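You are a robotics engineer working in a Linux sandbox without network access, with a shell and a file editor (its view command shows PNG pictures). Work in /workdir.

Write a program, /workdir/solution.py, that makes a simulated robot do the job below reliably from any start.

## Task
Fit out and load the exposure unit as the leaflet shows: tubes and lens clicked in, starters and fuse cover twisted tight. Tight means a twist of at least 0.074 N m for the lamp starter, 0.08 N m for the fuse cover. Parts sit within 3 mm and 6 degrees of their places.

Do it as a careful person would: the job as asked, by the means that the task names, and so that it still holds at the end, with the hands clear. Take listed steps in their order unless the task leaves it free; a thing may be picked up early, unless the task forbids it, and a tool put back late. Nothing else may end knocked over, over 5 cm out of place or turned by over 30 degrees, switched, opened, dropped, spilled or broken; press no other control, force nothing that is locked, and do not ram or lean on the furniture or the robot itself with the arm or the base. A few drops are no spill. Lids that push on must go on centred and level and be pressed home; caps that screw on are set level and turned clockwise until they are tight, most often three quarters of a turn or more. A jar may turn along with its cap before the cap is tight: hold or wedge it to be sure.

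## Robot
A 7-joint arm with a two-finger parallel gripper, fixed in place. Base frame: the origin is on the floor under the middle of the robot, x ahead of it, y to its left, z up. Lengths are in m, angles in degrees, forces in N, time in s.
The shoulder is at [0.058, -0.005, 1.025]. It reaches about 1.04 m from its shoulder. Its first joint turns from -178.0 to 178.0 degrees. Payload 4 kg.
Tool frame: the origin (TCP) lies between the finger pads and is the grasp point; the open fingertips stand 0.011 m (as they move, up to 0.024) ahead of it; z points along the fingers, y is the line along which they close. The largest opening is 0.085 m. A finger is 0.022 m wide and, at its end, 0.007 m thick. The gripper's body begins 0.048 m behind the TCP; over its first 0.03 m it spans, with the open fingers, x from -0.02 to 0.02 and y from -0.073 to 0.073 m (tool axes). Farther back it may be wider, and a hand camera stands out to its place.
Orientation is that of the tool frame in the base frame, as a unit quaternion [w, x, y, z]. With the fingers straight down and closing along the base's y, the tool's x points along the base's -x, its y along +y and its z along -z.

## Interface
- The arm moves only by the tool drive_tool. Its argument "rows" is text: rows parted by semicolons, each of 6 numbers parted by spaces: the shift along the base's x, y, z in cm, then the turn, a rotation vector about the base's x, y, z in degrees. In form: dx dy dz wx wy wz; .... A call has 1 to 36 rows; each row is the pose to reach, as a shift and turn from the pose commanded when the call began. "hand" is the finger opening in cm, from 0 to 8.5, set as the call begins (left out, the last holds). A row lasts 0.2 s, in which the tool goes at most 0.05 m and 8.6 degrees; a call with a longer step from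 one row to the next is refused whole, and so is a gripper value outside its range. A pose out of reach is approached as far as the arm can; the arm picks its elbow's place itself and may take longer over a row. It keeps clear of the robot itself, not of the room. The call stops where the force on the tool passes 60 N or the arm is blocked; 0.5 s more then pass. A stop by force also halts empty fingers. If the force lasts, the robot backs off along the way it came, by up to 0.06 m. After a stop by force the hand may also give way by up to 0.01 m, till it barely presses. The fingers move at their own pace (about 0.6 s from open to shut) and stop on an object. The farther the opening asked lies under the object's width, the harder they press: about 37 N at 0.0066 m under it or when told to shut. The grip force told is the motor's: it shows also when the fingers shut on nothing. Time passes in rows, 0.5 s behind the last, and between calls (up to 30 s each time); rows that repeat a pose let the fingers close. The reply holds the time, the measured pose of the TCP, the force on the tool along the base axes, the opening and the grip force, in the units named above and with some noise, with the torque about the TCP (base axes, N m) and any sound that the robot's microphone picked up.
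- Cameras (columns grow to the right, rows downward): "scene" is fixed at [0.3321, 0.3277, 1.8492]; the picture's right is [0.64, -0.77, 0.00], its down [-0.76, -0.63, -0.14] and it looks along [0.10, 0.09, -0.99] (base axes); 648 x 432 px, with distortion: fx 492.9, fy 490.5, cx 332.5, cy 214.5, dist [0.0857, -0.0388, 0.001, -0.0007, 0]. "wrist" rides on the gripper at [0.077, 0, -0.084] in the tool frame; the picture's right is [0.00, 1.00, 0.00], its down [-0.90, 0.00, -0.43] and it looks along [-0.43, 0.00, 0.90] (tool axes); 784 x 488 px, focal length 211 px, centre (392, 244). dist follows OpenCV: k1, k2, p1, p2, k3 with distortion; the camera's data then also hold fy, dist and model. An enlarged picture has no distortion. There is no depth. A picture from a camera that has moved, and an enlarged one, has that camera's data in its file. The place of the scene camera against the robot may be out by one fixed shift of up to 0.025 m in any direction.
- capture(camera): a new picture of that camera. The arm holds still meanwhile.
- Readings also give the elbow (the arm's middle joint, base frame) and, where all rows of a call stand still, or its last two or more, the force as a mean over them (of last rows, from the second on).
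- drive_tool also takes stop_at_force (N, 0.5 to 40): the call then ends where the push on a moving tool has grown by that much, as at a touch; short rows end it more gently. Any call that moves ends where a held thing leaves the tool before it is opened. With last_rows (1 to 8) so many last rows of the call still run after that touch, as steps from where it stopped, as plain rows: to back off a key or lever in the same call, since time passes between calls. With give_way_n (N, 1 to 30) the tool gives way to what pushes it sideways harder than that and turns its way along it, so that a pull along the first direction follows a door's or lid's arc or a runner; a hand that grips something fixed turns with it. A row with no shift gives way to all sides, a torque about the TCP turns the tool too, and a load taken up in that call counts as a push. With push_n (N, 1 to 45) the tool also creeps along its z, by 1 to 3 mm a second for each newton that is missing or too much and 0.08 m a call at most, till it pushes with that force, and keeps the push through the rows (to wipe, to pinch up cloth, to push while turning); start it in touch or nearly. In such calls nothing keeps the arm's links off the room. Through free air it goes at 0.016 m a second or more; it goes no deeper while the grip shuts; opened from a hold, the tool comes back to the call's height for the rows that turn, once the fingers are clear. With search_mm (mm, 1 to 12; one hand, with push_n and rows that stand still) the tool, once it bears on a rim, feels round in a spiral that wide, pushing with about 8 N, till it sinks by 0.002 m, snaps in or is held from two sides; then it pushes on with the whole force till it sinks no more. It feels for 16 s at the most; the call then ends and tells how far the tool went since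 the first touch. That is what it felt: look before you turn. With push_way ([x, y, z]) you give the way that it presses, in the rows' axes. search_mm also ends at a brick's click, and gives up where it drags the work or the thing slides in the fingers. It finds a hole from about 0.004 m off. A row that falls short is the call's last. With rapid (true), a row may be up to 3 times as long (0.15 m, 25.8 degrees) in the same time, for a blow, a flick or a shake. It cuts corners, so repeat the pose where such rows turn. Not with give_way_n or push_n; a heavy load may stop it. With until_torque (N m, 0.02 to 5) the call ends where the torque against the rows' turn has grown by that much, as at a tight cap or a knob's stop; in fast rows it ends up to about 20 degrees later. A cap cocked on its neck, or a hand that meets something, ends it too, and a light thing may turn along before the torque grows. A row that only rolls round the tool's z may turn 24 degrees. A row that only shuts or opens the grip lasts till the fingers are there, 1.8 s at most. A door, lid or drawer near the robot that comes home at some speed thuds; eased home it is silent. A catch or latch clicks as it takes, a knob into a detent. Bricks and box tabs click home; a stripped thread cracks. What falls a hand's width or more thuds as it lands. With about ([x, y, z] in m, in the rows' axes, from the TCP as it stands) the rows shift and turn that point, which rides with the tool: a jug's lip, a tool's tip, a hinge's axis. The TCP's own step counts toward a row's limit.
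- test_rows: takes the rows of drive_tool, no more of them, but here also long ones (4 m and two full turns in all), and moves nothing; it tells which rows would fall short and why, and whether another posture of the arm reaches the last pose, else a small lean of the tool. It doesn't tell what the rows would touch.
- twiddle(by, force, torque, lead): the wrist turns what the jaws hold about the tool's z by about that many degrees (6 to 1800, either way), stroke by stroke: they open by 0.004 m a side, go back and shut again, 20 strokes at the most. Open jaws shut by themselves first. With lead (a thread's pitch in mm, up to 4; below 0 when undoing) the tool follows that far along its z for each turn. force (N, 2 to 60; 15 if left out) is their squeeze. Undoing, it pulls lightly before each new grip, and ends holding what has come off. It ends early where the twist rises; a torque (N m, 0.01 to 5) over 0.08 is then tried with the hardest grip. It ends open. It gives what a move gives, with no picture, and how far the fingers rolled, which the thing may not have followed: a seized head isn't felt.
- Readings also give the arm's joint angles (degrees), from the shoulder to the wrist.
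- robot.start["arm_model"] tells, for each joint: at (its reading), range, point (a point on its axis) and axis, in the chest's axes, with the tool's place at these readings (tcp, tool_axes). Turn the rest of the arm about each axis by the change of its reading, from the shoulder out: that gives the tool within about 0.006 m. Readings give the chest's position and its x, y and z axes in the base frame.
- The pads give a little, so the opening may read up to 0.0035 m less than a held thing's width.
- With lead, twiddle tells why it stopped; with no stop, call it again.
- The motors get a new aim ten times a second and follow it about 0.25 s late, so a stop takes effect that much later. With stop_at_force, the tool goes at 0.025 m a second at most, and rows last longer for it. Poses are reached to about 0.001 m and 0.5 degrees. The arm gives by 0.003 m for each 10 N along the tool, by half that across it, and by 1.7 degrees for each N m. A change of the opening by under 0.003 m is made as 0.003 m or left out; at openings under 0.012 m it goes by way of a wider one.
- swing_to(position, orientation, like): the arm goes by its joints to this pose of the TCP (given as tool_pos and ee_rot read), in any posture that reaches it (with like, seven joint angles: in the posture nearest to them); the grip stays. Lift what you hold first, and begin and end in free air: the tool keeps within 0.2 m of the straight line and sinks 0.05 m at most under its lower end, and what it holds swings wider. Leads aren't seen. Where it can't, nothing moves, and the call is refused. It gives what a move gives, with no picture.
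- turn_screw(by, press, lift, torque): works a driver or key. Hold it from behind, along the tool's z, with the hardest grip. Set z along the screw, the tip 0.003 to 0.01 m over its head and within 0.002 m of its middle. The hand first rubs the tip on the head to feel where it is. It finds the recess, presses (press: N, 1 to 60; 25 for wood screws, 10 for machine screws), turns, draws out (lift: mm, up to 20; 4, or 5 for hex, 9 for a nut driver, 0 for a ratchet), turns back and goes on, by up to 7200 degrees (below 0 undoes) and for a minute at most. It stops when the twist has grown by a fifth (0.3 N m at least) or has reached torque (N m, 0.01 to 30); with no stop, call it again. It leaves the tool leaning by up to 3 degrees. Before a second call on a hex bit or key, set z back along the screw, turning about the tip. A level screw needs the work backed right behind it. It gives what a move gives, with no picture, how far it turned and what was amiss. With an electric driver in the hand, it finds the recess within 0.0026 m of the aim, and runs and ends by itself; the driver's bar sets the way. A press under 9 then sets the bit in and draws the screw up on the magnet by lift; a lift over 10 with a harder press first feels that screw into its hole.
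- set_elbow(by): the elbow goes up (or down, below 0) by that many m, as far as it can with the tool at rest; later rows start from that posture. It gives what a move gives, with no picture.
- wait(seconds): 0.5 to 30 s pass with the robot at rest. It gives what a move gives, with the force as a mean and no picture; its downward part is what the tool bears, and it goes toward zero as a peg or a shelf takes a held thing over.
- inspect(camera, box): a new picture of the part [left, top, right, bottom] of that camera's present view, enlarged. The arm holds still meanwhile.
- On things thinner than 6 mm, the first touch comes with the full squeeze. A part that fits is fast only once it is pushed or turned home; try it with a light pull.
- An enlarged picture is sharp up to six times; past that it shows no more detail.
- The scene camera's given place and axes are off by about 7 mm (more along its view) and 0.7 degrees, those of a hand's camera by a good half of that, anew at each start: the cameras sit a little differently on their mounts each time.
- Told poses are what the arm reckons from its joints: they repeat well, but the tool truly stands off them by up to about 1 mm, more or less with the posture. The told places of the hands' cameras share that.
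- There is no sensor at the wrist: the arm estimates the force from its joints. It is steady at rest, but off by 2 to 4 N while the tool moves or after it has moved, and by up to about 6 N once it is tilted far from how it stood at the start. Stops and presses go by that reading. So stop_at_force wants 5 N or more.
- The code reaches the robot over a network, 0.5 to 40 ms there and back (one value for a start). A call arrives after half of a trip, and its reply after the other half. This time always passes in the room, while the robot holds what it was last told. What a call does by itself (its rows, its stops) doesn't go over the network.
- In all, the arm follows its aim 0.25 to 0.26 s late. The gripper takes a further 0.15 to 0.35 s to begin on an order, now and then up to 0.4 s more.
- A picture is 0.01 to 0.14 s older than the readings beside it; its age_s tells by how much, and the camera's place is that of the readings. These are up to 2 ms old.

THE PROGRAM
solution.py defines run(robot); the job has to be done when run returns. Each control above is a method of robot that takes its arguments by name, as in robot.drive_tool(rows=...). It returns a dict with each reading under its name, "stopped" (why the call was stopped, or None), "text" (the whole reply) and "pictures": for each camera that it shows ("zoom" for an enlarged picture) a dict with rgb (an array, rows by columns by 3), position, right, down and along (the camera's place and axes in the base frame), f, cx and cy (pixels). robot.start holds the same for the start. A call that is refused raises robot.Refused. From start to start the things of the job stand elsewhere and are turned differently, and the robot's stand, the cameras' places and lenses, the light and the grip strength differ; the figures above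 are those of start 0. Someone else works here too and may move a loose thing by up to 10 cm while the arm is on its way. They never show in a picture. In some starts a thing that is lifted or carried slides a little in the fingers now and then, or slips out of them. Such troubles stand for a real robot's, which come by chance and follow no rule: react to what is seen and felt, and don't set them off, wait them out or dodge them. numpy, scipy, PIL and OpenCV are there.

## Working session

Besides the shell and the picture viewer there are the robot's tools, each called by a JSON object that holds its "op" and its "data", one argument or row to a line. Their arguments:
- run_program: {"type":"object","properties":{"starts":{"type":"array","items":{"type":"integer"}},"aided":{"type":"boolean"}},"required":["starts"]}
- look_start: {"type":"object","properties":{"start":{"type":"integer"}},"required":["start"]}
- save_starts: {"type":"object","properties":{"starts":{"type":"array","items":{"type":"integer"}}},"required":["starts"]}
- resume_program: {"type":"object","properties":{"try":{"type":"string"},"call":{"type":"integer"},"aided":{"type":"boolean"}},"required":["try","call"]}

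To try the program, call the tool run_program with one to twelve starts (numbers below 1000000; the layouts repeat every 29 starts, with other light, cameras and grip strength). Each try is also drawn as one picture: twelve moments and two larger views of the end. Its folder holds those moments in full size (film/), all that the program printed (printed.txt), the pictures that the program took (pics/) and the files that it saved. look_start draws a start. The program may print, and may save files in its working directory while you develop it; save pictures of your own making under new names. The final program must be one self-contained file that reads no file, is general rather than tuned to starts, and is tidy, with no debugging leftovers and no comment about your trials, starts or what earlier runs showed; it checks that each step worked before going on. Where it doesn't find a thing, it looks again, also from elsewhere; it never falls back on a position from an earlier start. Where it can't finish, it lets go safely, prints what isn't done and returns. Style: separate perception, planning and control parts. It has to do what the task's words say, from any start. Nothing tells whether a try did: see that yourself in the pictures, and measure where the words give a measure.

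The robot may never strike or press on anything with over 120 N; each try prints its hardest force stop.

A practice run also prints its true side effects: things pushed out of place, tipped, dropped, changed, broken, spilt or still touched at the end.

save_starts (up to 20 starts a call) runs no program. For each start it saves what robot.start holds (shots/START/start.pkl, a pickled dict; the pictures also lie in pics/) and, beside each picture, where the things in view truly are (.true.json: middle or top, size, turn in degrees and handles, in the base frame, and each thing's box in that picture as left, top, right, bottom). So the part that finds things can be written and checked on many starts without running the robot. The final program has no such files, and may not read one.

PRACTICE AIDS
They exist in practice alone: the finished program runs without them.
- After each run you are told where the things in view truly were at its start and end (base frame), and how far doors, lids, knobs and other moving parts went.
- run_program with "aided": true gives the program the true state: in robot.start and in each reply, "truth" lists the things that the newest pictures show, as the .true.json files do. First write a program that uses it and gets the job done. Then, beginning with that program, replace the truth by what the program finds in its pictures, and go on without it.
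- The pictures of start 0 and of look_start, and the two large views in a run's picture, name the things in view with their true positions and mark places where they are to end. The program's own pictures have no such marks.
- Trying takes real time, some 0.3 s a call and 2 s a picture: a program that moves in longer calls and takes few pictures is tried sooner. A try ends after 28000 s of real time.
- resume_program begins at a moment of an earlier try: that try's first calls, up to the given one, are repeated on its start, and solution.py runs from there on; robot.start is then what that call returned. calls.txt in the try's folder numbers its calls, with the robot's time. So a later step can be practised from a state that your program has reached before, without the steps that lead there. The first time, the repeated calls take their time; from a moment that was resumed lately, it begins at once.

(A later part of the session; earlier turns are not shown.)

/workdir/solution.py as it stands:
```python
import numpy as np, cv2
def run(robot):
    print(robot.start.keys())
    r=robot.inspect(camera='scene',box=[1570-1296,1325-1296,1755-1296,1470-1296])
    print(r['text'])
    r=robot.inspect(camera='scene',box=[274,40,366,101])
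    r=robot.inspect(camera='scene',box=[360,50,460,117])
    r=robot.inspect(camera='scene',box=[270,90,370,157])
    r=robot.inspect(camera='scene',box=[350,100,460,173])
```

View /workdir/tmp/a.png

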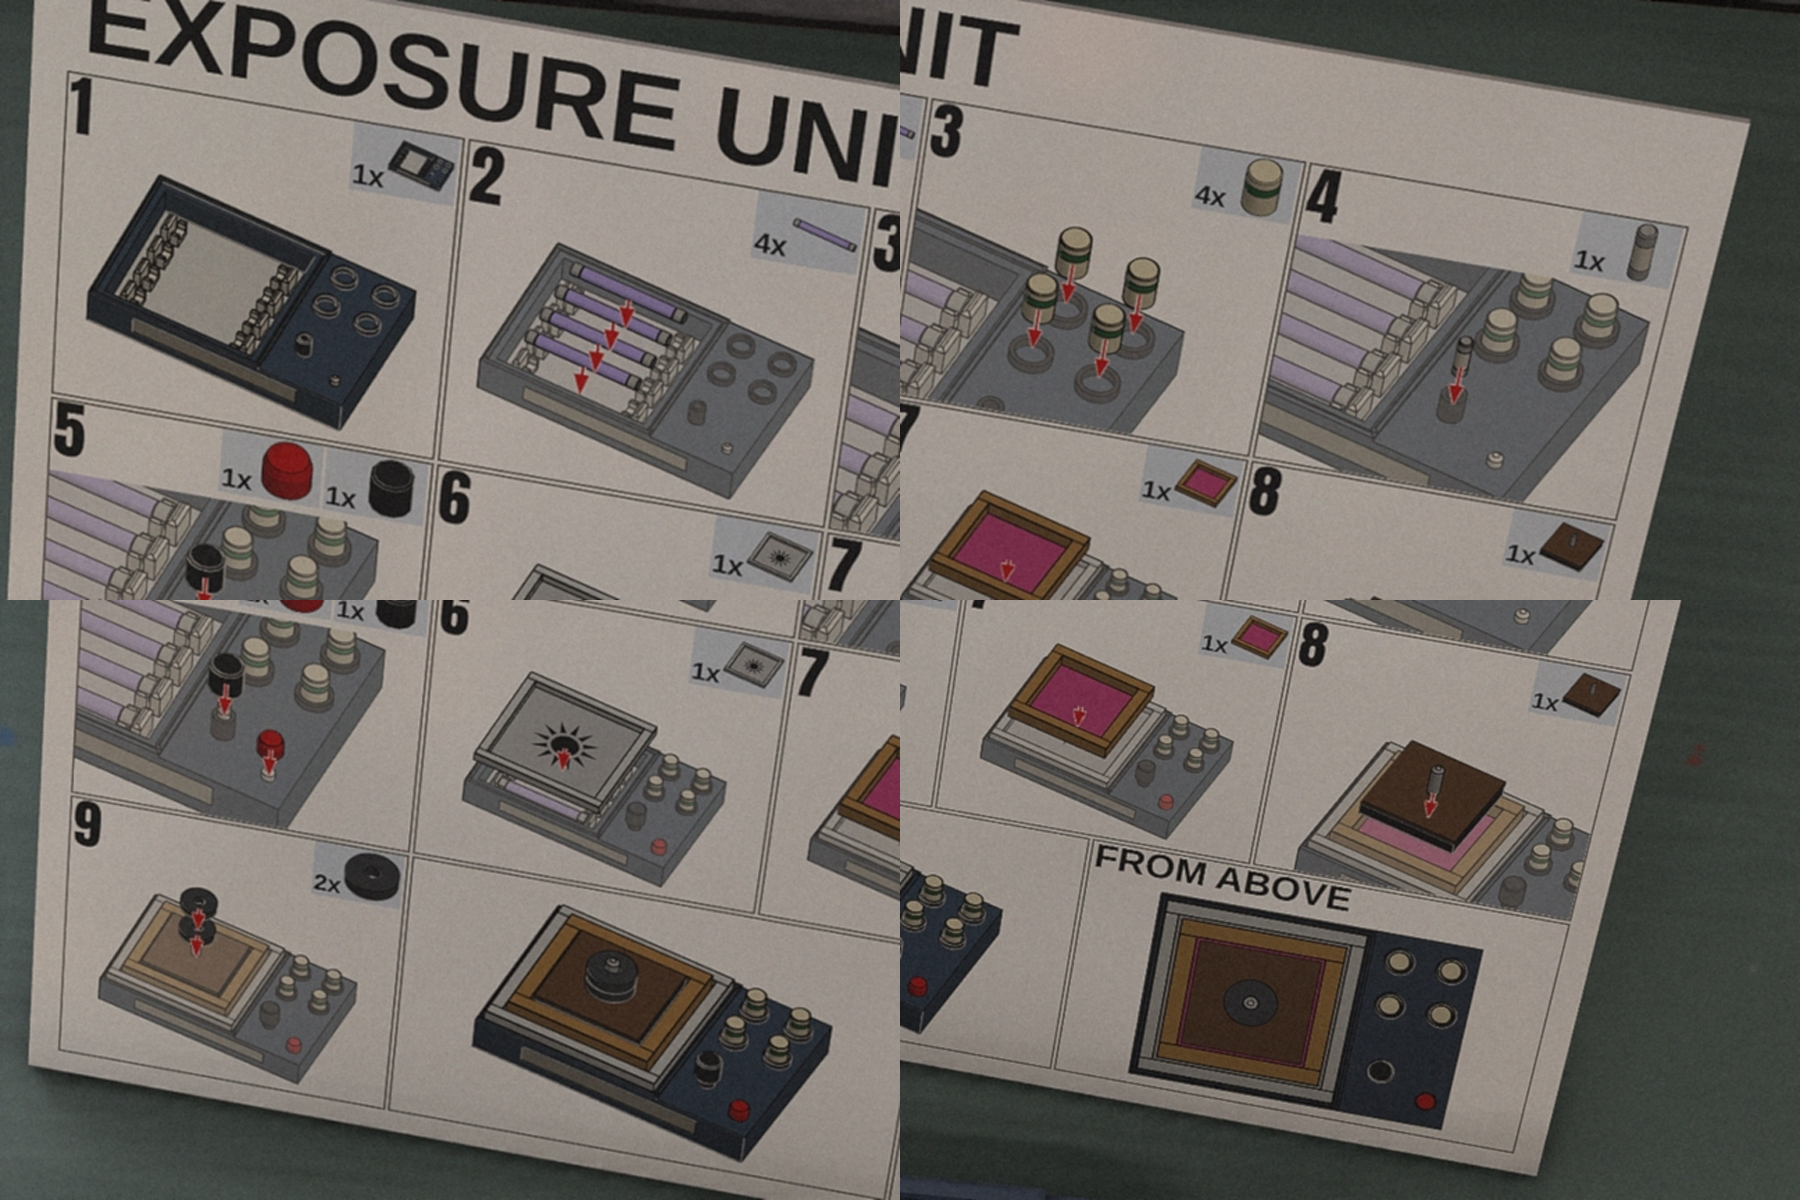

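View /workdir/runs/004_start11/film.png

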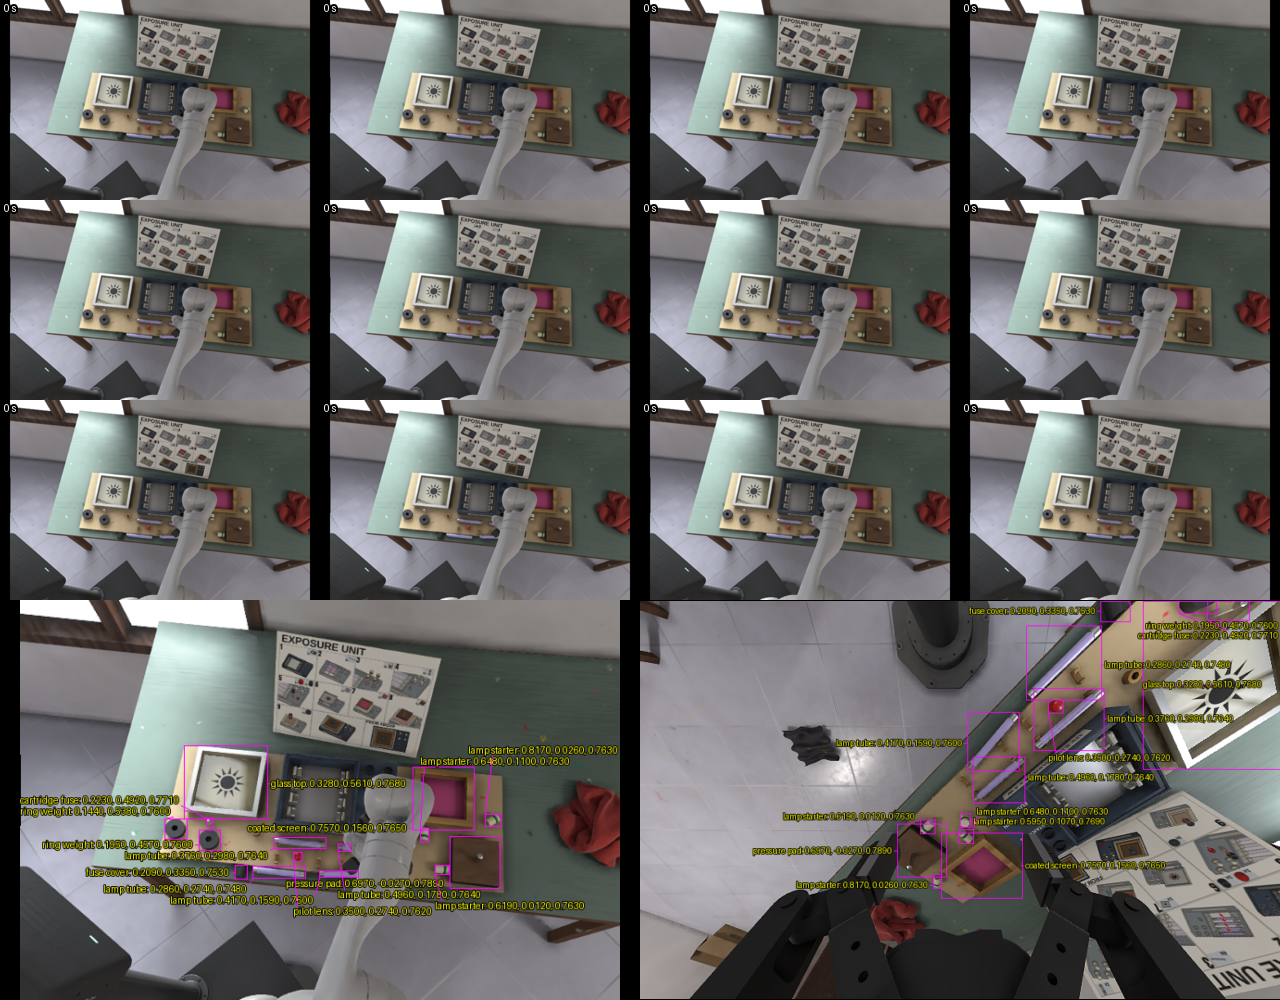

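```bash
cd /workdir; mkdir -p dev; cat > dev/lib0.py <<'E'
import numpy as np, cv2, json, time
from scipy.spatial.transform import Rotation as Rot
def rz(a): return Rot.from_euler('z',a,degrees=True).as_matrix()
def rv(v): return Rot.from_rotvec(np.radians(v)).as_matrix()
DOWN=np.diag([-1.,1.,-1.])
def quat2R(q): return Rot.from_quat([q[1],q[2],q[3],q[0]]).as_matrix()
def tool(head,tilt=0):
    "camera side points to head+180; tilt>0 leans the fingers toward head"
    return rz(head)@rv([0,-tilt,0])@DOWN
class Arm:
    def __init__(s,robot):
        s.r=robot; s.take(robot.start); s.cp=s.p.copy(); s.cR=s.R.copy()
        s.truth=robot.start.get('truth')
    def take(s,r):
        s.last=r
        if 'tool_pos' in r:
            s.p=np.array(r['tool_pos']); s.R=quat2R(r['ee_rot']); s.F=np.array(r['wrist_force']); s.T=np.array(r['wrist_torque']); s.w=r['gripper_width']; s.q=np.array(r['joint angles'])
        return r
    def rows(s,p,R,step=0.045,astep=8.):
        d=np.array(p)-s.cp; w=np.degrees(Rot.from_matrix(R@s.cR.T).as_rotvec())
        n=int(max(1,np.ceil(np.linalg.norm(d)/step),np.ceil(np.linalg.norm(w)/astep)))
        return [np.r_[d*100*(i+1)/n,w*(i+1)/n] for i in range(n)]
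    def drive(s,rows,**k):
        r=s.take(s.r.drive_tool(rows='; '.join(' '.join('%.3f'%x for x in q) for q in rows),**k))
        if r['stopped']:
            print('  stopped:',r['stopped']); s.cp=s.p.copy(); s.cR=s.R.copy()
        else:
            s.cp=s.cp+np.array(rows[-1][:3])/100; s.cR=rv(rows[-1][3:])@s.cR
        return r
    def go(s,p,R=None,step=0.045,astep=8.,hold=0,**k):
        R=s.cR if R is None else R
        while True:
            rows=s.rows(p,R,step,astep)
            if len(rows)+hold<=36: return s.drive(rows+[rows[-1]]*hold,**k)
            r=s.drive(rows[:30],**k)
            if r['stopped']: return r
    def grip(s,cm,**k): return s.drive([np.zeros(6)],hand=cm,**k)
    def state(s,tag=''):
        e=np.degrees(Rot.from_matrix(s.R@s.cR.T).as_rotvec())
        print(tag,'t',s.last.get('t'),'p',s.p.round(4),'dp',((s.p-s.cp)*1e3).round(1),'dR',e.round(1),'F',s.F,'T',s.T,'w',s.w,'g',s.last.get('gripper_force'),'q',s.q)
    def proj(s,P):
        C=s.p+s.R@[0.077,0,-0.084]; d=s.R.T@(np.array(P)-C)
        z=d@[-0.431,0,0.9023]
        return 392+211.2*d[1]/z,244+211.2*(d@[-0.9023,0,-0.431])/z
    def zoom(s,P,k=6):
        u,v=s.proj(P); w,h=784/k,488/k
        l=min(max(u-w/2,0),784-w); t=min(max(v-h/2,0),488-h)
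        return s.r.inspect(camera='wrist',box=[l,t,l+w,t+h])
    def view(s,P,head,dist=0.17,tilt=0,off=-15,k=6):
        "look at P from dist, with P off degrees above the optical axis"
        R=tool(head,tilt); a=np.radians(25.5+off)
        ray=R@np.array([-np.sin(a),0,np.cos(a)])
        p=np.array(P)-ray*dist-R@[0.077,0,-0.084]
        s.go(p,R); return s.zoom(P,k)
def things(tr,name):
    tr=tr['things'] if isinstance(tr,dict) else tr
    return [t for t in tr if t['name']==name]
E
cat > dev/p1.py <<'E'
def run(robot):
    A=Arm(robot); tr=A.truth
    print(tr if isinstance(tr,dict) else tr[0])
    g=np.array(things(tr,'glass top')[0]['centre']); B=rz(-45)
    W=lambda u,v,z: np.r_[(g+B@[u,v,0])[:2],z]
    r=A.view(W(0.265,0,0.79),45,0.30,k=2.5); print(r['text']); print(r.keys()); print(A.last['text']); A.state()
    A.view(W(0.21,0,0.79),45,0.21,k=2.5)
    A.zoom(W(0.17,-0.04,0.77),6)
    A.view(W(0.37,0.04,0.79),45,0.19,k=4)
    A.view(W(0.37,-0.05,0.79),45,0.19,k=4)
    A.view(W(0.37,0.0,0.79),45,0.22,tilt=35,k=3)
    A.view(W(0.17,0.0,0.77),70,0.22,tilt=30,k=3)
    for n in ['lamp starter','fuse cover','pilot lens','cartridge fuse','lamp tube','ring weight','pressure pad','coated screen','glass top']:
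        for t in things(tr,n)[:3]:
            c=np.array(t['centre']); h=np.degrees(np.arctan2(c[1],c[0]-0.06))
            A.go(A.cp+[0,0,0.03])
            s=max(t['size'])
            A.view(c,h,0.18+s*0.6,tilt=25,k=6 if s<0.06 else 4 if s<0.14 else 3); A.state(n)
E
cat dev/lib0.py dev/p1.py > solution.py
```

```text
(no output)
```

{"op": "run_program", "data": {
  "starts": [11],
  "aided": true
}}

```text
start 11: the program ran to its end; ended at 56 s after 55 calls; force stops 0; side effects: none; picture: runs/005_start11/film.png
truly, at the start (base frame, m): ring weight middle [0.195, 0.457, 0.76], turned -45.0 degrees; ring weight middle [0.144, 0.538, 0.76], turned 70.0 degrees; cartridge fuse middle [0.223, 0.492, 0.771], turned 18.0 degrees; glass top middle [0.328, 0.561, 0.768], turned -45.0 degrees; coated screen middle [0.757, 0.156, 0.765], turned -45.0 degrees; pressure pad middle [0.697, -0.027, 0.789], turned -45.0 degrees; lamp tube middle [0.376, 0.298, 0.764], turned -45.0 degrees; lamp tube middle [0.496, 0.178, 0.764], turned -45.0 degrees; lamp tube middle [0.286, 0.274, 0.748], turned -45.0 degrees; lamp tube middle [0.417, 0.159, 0.76], turned 141.0 degrees; lamp starter middle [0.595, 0.107, 0.769], turned -45.0 degrees; lamp starter middle [0.619, 0.012, 0.763], turned 44.0 degrees; lamp starter middle [0.648, 0.11, 0.763], turned 132.0 degrees; lamp starter middle [0.817, 0.026, 0.763], turned -100.0 degrees; fuse cover middle [0.209, 0.335, 0.753], turned -48.0 degrees; pilot lens middle [0.35, 0.274, 0.762], turned -164.0 degrees
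truly, at the end (base frame, m): ring weight middle [0.195, 0.457, 0.76], turned -45.0 degrees; ring weight middle [0.144, 0.538, 0.76], turned 70.0 degrees; cartridge fuse middle [0.223, 0.492, 0.771], turned 18.0 degrees; glass top middle [0.328, 0.561, 0.768], turned -45.0 degrees; coated screen middle [0.757, 0.156, 0.765], turned -45.0 degrees; pressure pad middle [0.697, -0.027, 0.789], turned -45.0 degrees; lamp tube middle [0.376, 0.298, 0.764], turned -45.0 degrees; lamp tube middle [0.496, 0.178, 0.764], turned -45.0 degrees; lamp tube middle [0.286, 0.274, 0.748], turned -45.0 degrees; lamp tube middle [0.417, 0.159, 0.76], turned 141.0 degrees; lamp starter middle [0.595, 0.107, 0.769], turned -45.0 degrees; lamp starter middle [0.619, 0.012, 0.763], turned 44.0 degrees; lamp starter middle [0.648, 0.11, 0.763], turned 132.0 degrees; lamp starter middle [0.817, 0.026, 0.763], turned -100.0 degrees; fuse cover middle [0.209, 0.335, 0.753], turned -48.0 degrees; pilot lens middle [0.35, 0.274, 0.762], turned -164.0 degrees
 108.9   97.3   88.   112.6]
lamp starter t 17.9 p [0.6093 0.0112 0.8825] dp [ 1.4 -0.6 -0.1] dR [ 0.1 -0.1 -0.1] F [1.6 1.8 0.7] T [-0.16  0.29 -0.13] w 0.0852 g 0.0 q [ -40.9   78.9 -102.2  106.5   98.7   88.   114.5]
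lamp starter t 19.9 p [0.6377 0.1084 0.8821] dp [ 0.6  0.4 -0.5] dR [-0.2  0.  -0.3] F [0.2 2.9 1.2] T [-0.3   0.04 -0.15] w 0.0852 g 0.1 q [ -28.7   79.1 -100.5   98.8   99.4   86.5  119.3]
fuse cover t 23.3 p [0.2049 0.3256 0.8708] dp [-0.2 -0.5  0.2] dR [-0.2 -0.2 -0.1] F [ 1.6  1.5 -1.2] T [-0.17  0.22  0.  ] w 0.0852 g 0.1 q [  14.2   66.6 -104.2  140.6   89.7   81.5   86.4]
pilot lens t 26.3 p [0.3457 0.27   0.875 ] dp [ 0.5  0.5 -0.2] dR [-0.1 -0.   0. ] F [-0.5  2.2 -0.1] T [-0.18 -0.14 -0.15] w 0.0852 g 0.1 q [  -7.    70.8 -104.5  134.2   91.2   85.2   92.6]
cartridge fuse t 29.9 p [0.2198 0.4806 0.8925] dp [ 0.7  0.4 -0. ] dR [0.1 0.1 0.3] F [ 0.4  1.2 -1.5] T [ 0.11  0.08 -0.04] w 0.0852 g 0.0 q [ 25.3  71.1 -98.6 113.7  92.7  81.  109.6]
lamp tube t 32.4 p [0.3427 0.2649 0.9332] dp [ 0.6 -1.1 -0.2] dR [ 0.1  0.3 -0.1] F [-0.3  0.9  0.2] T [-0.3   0.21 -0.07] w 0.0852 g 0.1 q [  -9.8   65.8 -113.7  129.6   81.3   87.5   97.5]
lamp tube t 35.4 p [0.453  0.162  0.9332] dp [ 0.2  1.6 -0.2] dR [-0.3 -0.   0. ] F [-0.1 -0.1 -1.1] T [ 0.04 -0.18 -0.13] w 0.0852 g 0.1 q [ -26.7   70.  -112.7  123.9   85.3   92.1  101.2]
lamp tube t 38.5 p [0.2562 0.2378 0.9177] dp [-0.1 -0.2  0.3] dR [-0.2 -0.1 -0.2] F [0.6 1.4 0.2] T [-0.21  0.08 -0.08] w 0.0852 g 0.0 q [  -6.5   59.7 -118.1  142.7   75.5   82.3   85.9]
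ring weight t 40.9 p [0.1902 0.4409 0.8878] dp [ 0.1  0.5 -0.6] dR [ 0.1 -0.  -0. ] F [-0.5  2.3 -0.8] T [-0.36 -0.11 -0.25] w 0.0852 g 0.1 q [ 24.1  67.2 -97.9 122.3  91.1  77.8 102.8]
ring weight t 42.9 p [0.1415 0.5215 0.8882] dp [ 0.2  0.7 -0.2] dR [-0.3 -0.  -0. ] F [ 1.   1.8 -0.5] T [-0.21  0.06  0.04] w 0.0852 g 0.1 q [ 36.   69.2 -94.4 109.7  91.8  77.  112. ]
pressure pad t 48.3 p [ 0.6573 -0.0235  0.9502] dp [0.6 1.8 0.6] dR [-0.2 -0.1 -0.2] F [-0.7  0.6  0.4] T [-0.02 -0.07 -0.15] w 0.0852 g 0.1 q [ -40.5   73.  -104.2   92.    93.3   89.3  124. ]
coated screen t 51.1 p [0.7039 0.1446 0.9455] dp [ 0.6  0.6 -0.6] dR [-0.3  0.2 -0.1] F [0.5 1.3 0.3] T [-0.13 -0.01 -0.16] w 0.0852 g 0.0 q [ -20.1   73.8 -100.7   78.3   94.5   86.8  132.9]
glass top t 55.5 p [0.2998 0.5003 0.9656] dp [ 0.6 -0.4 -0.1] dR [-0.1  0.1 -0.2] F [ 0.3  1.5 -0.6] T [ 0.    0.09 -0.05] w 0.0852 g 0.1 q [  21.4   66.5 -102.4   98.6   86.2   85.   120.3]
```

```bash
cd /workdir; head -40 runs/005_start11/printed.txt | cut -c1-400; ls runs/005_start11/pics | tr '\n' ' '; cat > tmp/mont.py <<'E'
import sys,cv2,glob,numpy as np
# mont.py out cols width files...
out,cols,w=sys.argv[1],int(sys.argv[2]),int(sys.argv[3]); f=sys.argv[4:]
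ims=[]
for x in f:
    i=cv2.imread(x); h=int(w*i.shape[0]/i.shape[1]); i=cv2.resize(i,(w,h),interpolation=cv2.INTER_AREA if w<i.shape[1] else cv2.INTER_CUBIC)
    cv2.putText(i,x.split('/')[-1][:-4],(3,14),0,0.5,(0,255,255),1); ims.append(i)
H=max(i.shape[0] for i in ims)
ims=[np.pad(i,((0,H-i.shape[0]),(0,0),(0,0))) for i in ims]
while len(ims)%cols: ims.append(ims[0]*0)
cv2.imwrite(out,np.vstack([np.hstack(ims[i:i+cols]) for i in range(0,len(ims),cols)]))
E
python3 tmp/mont.py tmp/a.png 2 784 $(ls runs/005_start11/pics/*zoom.png | sed -n 2,7p)
```

```text
{'name': 'ring weight', 'centre': [0.195, 0.457, 0.76], 'size': [0.052, 0.052, 0.016], 'yaw': -45.0, 'tilt': 0, 'foot_top_z': [0.752, 0.768]}
2.50 times; it has an f, cx and cy of its own
dict_keys(['stopped', 'text', '2.50 times; it has an f, cx and cy of its own', 'truth', 'pictures'])
t: 1.9
tool_pos: [0.5316, 0.3901, 1.0009]
ee_rot: [-0.004, -0.383, 0.924, -0.003]
wrist_force: [0.1, 1.5, -1.1]
wrist_torque: [-0.16, -0.18, -0.01]
gripper_width: 0.0852
gripper_force: 0.1
joint angles: [22.5, 54.4, -57.3, 44.9, 43.5, 96.3, 166.0]
elbow: [0.377, 0.122, 1.274]
joints allow a turn about the tool's z of: [360.0, -10.0]
chest position: [-0.0, -0.0001, 1.0247]
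chest axes: [[1.0, 0.0001, 0.0], [-0.0001, 1.0, 0.0], [0.0, 0.0, 1.0]]
 t 1.9 p [0.5316 0.3901 1.0009] dp [ 0.4  0.7 -0.1] dR [-0.5  0.3  0. ] F [ 0.1  1.5 -1.1] T [-0.16 -0.18 -0.01] w 0.0852 g 0.1 q [ 22.5  54.4 -57.3  44.9  43.5  96.3 166. ]
lamp starter t 15.7 p [0.5843 0.1044 0.8885] dp [ 0.2 -0.4 -0.1] dR [-0.1 -0.1 -0.3] F [0.1 1.5 1.3] T [-0.19  0.21 -0.19] w 0.0852 g 0.1 q [ -31.8   77.5 -102.6  108.9   97.3   88.   112.6]
lamp starter t 17.9 p [0.6093 0.0112 0.8825] dp [ 1.4 -0.6 -0.1] dR [ 0.1 -0.1 -0.1] F [1.6 1.8 0.7] T [-0.16  0.29 -0.13] w 0.0852 g 0.0 q [ -40.9   78.9 -102.2  106.5   98.7   88.   114.5]
lamp starter t 19.9 p [0.6377 0.1084 0.8821] dp [ 0.6  0.4 -0.5] dR [-0.2  0.  -0.3] F [0.2 2.9 1.2] T [-0.3   0.04 -0.15] w 0.0852 g 0.1 q [ -28.7   79.1 -100.5   98.8   99.4   86.5  119.3]
fuse cover t 23.3 p [0.2049 0.3256 0.8708] dp [-0.2 -0.5  0.2] dR [-0.2 -0.2 -0.1] F [ 1.6  1.5 -1.2] T [-0.17  0.22  0.  ] w 0.0852 g 0.1 q [  14.2   66.6 -104.2  140.6   89.7   81.5   86.4]
pilot lens t 26.3 p [0.3457 0.27   0.875 ] dp [ 0.5  0.5 -0.2] dR [-0.1 -0.   0. ] F [-0.5  2.2 -0.1] T [-0.18 -0.14 -0.15] w 0.0852 g 0.1 q [  -7.    70.8 -104.5  134.2   91.2   85.2   92.6]
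cartridge fuse t 29.9 p [0.2198 0.4806 0.8925] dp [ 0.7  0.4 -0. ] dR [0.1 0.1 0.3] F [ 0.4  1.2 -1.5] T [ 0.11  0.08 -0.04] w 0.0852 g 0.0 q [ 25.3  71.1 -98.6 113.7  92.7  81.  109.6]
lamp tube t 32.4 p [0.3427 0.2649 0.9332] dp [ 0.6 -1.1 -0.2] dR [ 0.1  0.3 -0.1] F [-0.3  0.9  0.2] T [-0.3   0.21 -0.07] w 0.0852 g 0.1 q [  -9.8   65.8 -113.7  129.6   81.3   87.5   97.5]
lamp tube t 35.4 p [0.453  0.162  0.9332] dp [ 0.2  1.6 -0.2] dR [-0.3 -0.   0. ] F [-0.1 -0.1 -1.1] T [ 0.04 -0.18 -0.13] w 0.0852 g 0.1 q [ -26.7   70.  -112.7  123.9   85.3   92.1  101.2]
lamp tube t 38.5 p [0.2562 0.2378 0.9177] dp [-0.1 -0.2  0.3] dR [-0.2 -0.1 -0.2] F [0.6 1.4 0.2] T [-0.21  0.08 -0.08] w 0.0852 g 0.0 q [  -6.5   59.7 -118.1  142.7   75.5   82.3   85.9]
ring weight t 40.9 p [0.1902 0.4409 0.8878] dp [ 0.1  0.5 -0.6] dR [ 0.1 -0.  -0. ] F [-0.5  2.3 -0.8] T [-0.36 -0.11 -0.25] w 0.0852 g 0.1 q [ 24.1  67.2 -97.9 122.3  91.1  77.8 102.8]
ring weight t 42.9 p [0.1415 0.5215 0.8882] dp [ 0.2  0.7 -0.2] dR [-0.3 -0.  -0. ] F [ 1.   1.8 -0.5] T [-0.21  0.06  0.04] w 0.0852 g 0.1 q [ 36.   69.2 -94.4 109.7  91.8  77.  112. ]
pressure pad t 48.3 p [ 0.6573 -0.0235  0.9502] dp [0.6 1.8 0.6] dR [-0.2 -0.1 -0.2] F [-0.7  0.6  0.4] T [-0.02 -0.07 -0.15] w 0.0852 g 0.1 q [ -40.5   73.  -104.2   92.    93.3   89.3  124. ]
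coated screen t 51.1 p [0.7039 0.1446 0.9455] dp [ 0.6  0.6 -0.6] dR [-0.3  0.2 -0.1] F [0.5 1.3 0.3] T [-0.13 -0.01 -0.16] w 0.0852 g 0.0 q [ -20.1   73.8 -100.7   78.3   94.5   86.8  132.9]
glass top t 55.5 p [0.2998 0.5003 0.9656] dp [ 0.6 -0.4 -0.1] dR [-0.1  0.1 -0.2] F [ 0.3  1.5 -0.6] T [ 0.    0.09 -0.05] w 0.0852 g 0.1 q [  21.4   66.5 -102.4   98.6   86.2   85.   120.3]
000_scene.json 000_scene.png 000_wrist.json 000_wrist.png 002_zoom.json 002_zoom.png 004_zoom.json 004_zoom.png 005_zoom.json 005_zoom.png 008_zoom.json 008_zoom.png 010_zoom.json 010_zoom.png 012_zoom.json 012_zoom.png 015_zoom.json 015_zoom.png 018_zoom.json 018_zoom.png 022_zoom.json 022_zoom.png 025_zoom.json 025_zoom.png 029_zoom.json 029_zoom.png 032_zoom.json 032_zoom.png 036_zoom.json 036_zoom.png 039_zoom.json 039_zoom.png 043_zoom.json 043_zoom.png 046_zoom.json 046_zoom.png 050_zoom.json 050_zoom.png 053_zoom.json 053_zoom.png 057_zoom.json 057_zoom.png 060_zoom.json 060_zoom.png 064_zoom.json 064_zoom.png 
```

View /workdir/tmp/a.png

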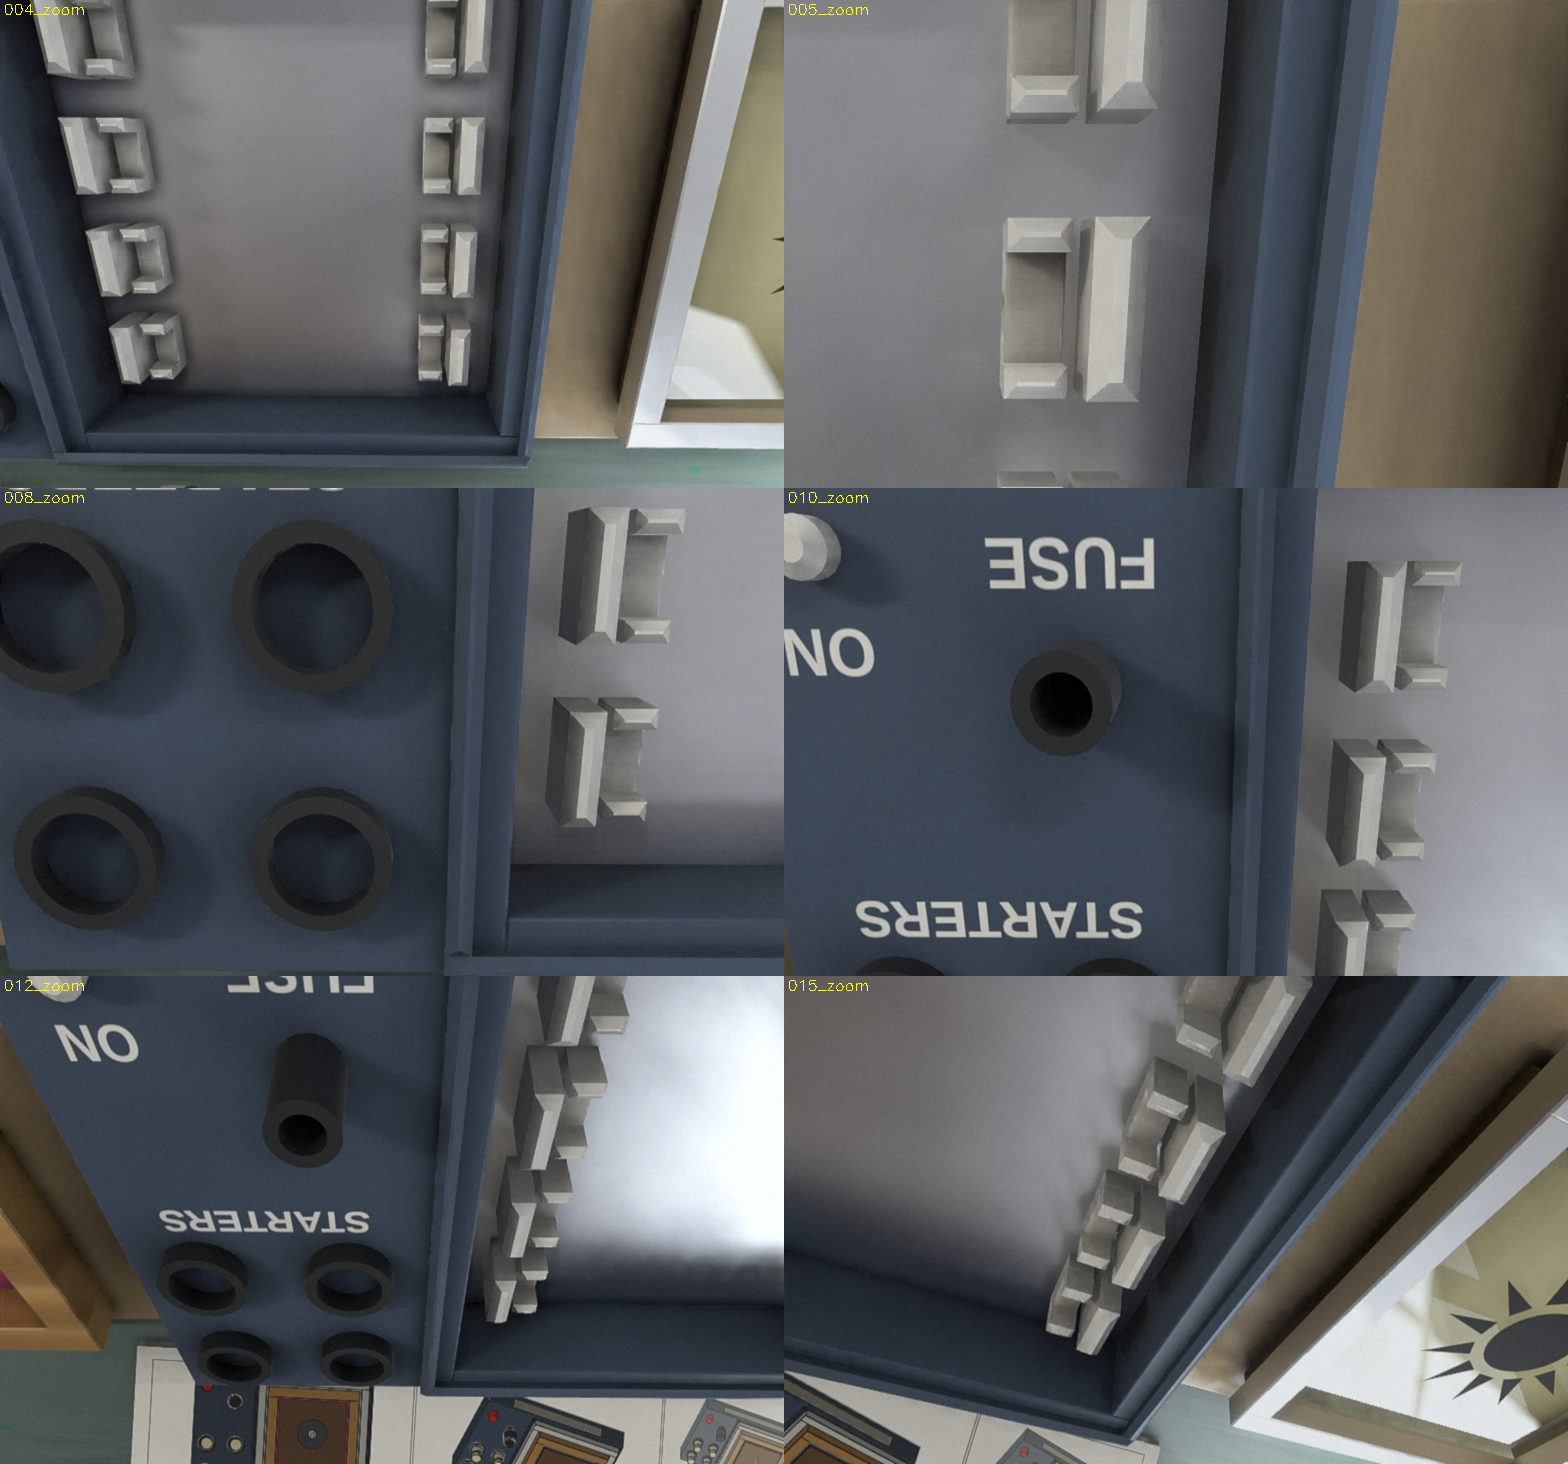

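```bash
cd /workdir; python3 tmp/mont.py tmp/a.png 3 600 $(ls runs/005_start11/pics/*zoom.png | sed -n '1p;8,30p')
```

```text
(no output)
```

View /workdir/tmp/a.png

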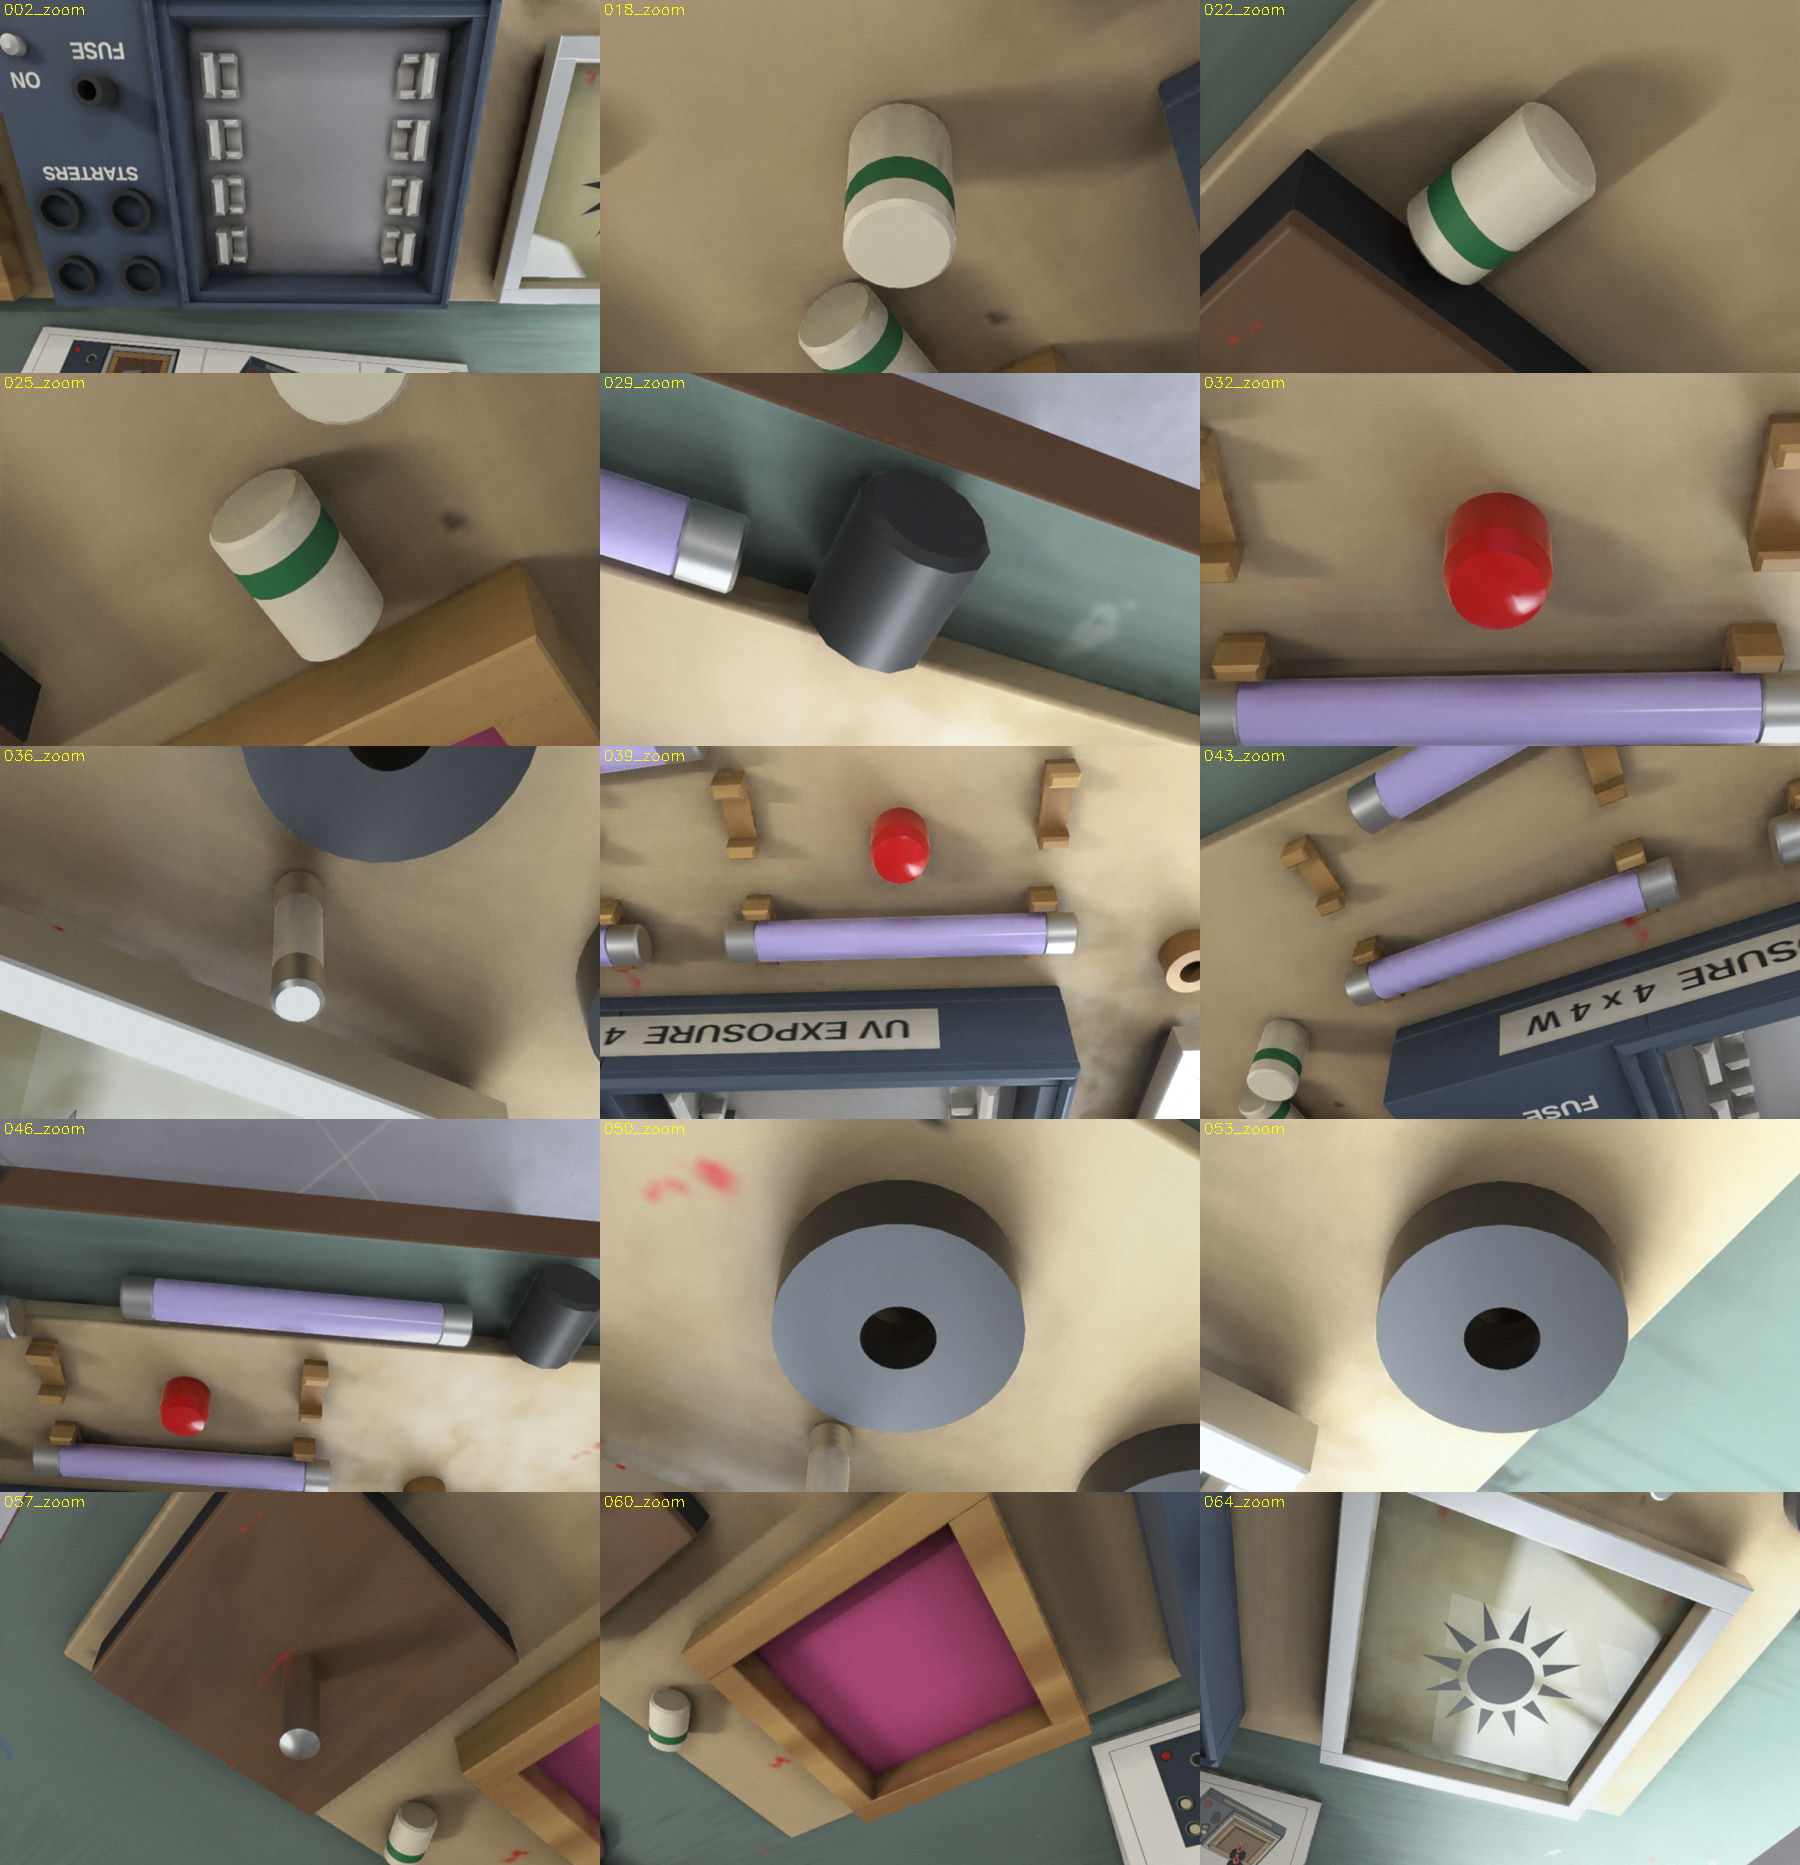

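```bash
cd /workdir; cat > tmp/lay.py <<'E'
import json,numpy as np,cv2
def R2(a): a=np.radians(a); return np.array([[np.cos(a),-np.sin(a)],[np.sin(a),np.cos(a)]])
ims=[]
S=520
for s in range(30):
    th=json.load(open(f'shots/{s}/pics/000_scene.true.json'))['things']
    g=[t for t in th if t['name']=='glass top'][0]; B=R2(g['yaw']); o=np.array(g['centre'][:2])
    im=np.full((280,580,3),255,np.uint8)
    px=lambda q:(int((q[0]+0.25)*S),int((0.14-q[1])*S))
    def poly(c,a,sx,sy,col,th=1):
        cv2.polylines(im,[np.array([px(c+R2(a)@[x*sx/2,y*sy/2]) for x,y in[(-1,-1),(1,-1),(1,1),(-1,1)]])],True,col,th,cv2.LINE_AA)
    poly(np.array([0.295,0]),0,0.32,0.204,(150,50,0)); poly(np.array([0.305,-0.065]),0,0.87,0.33,(180,180,180))
    sh=B.T@(np.array([0.06,0])-o); cv2.circle(im,px(sh),int(0.73*S),(0,150,255),1)
    for t in th:
        c=B.T@(np.array(t['centre'][:2])-o); a=t['yaw']-g['yaw']; z=t['size']; n=t['name']
        col={'lamp starter':(0,150,0),'fuse cover':(0,0,0),'pilot lens':(0,0,255),'cartridge fuse':(255,0,0),'lamp tube':(255,0,180),'ring weight':(90,90,90)}.get(n,(0,90,160))
        if n in('lamp starter','fuse cover','pilot lens','cartridge fuse','ring weight'):
            if t['tilt']<40: cv2.circle(im,px(c),int(z[0]/2*S),col,1,cv2.LINE_AA)
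            else: poly(c,a,z[2],z[0],col,2)
            if 5<t['tilt']<80: cv2.putText(im,str(t['tilt']),px(c+[0.015,0]),0,0.35,(0,0,255))
        else:
            poly(c,a,z[0],z[1],col)
            if n=='pressure pad' and t['tilt']: cv2.putText(im,str(t['tilt']),px(c),0,0.35,(0,0,255))
    cv2.putText(im,f'{s} sh {sh.round(2)}',(3,270),0,0.45,(0,0,0)); im[-1]=0; im[:,-1]=0
    ims.append(im)
cv2.imwrite('tmp/a.png',np.vstack([np.hstack(ims[i*3:i*3+3]) for i in range(5)]))
cv2.imwrite('tmp/b.png',np.vstack([np.hstack(ims[i*3:i*3+3]) for i in range(5,10)]))
E
python3 tmp/lay.py
```

```text
(no output)
```

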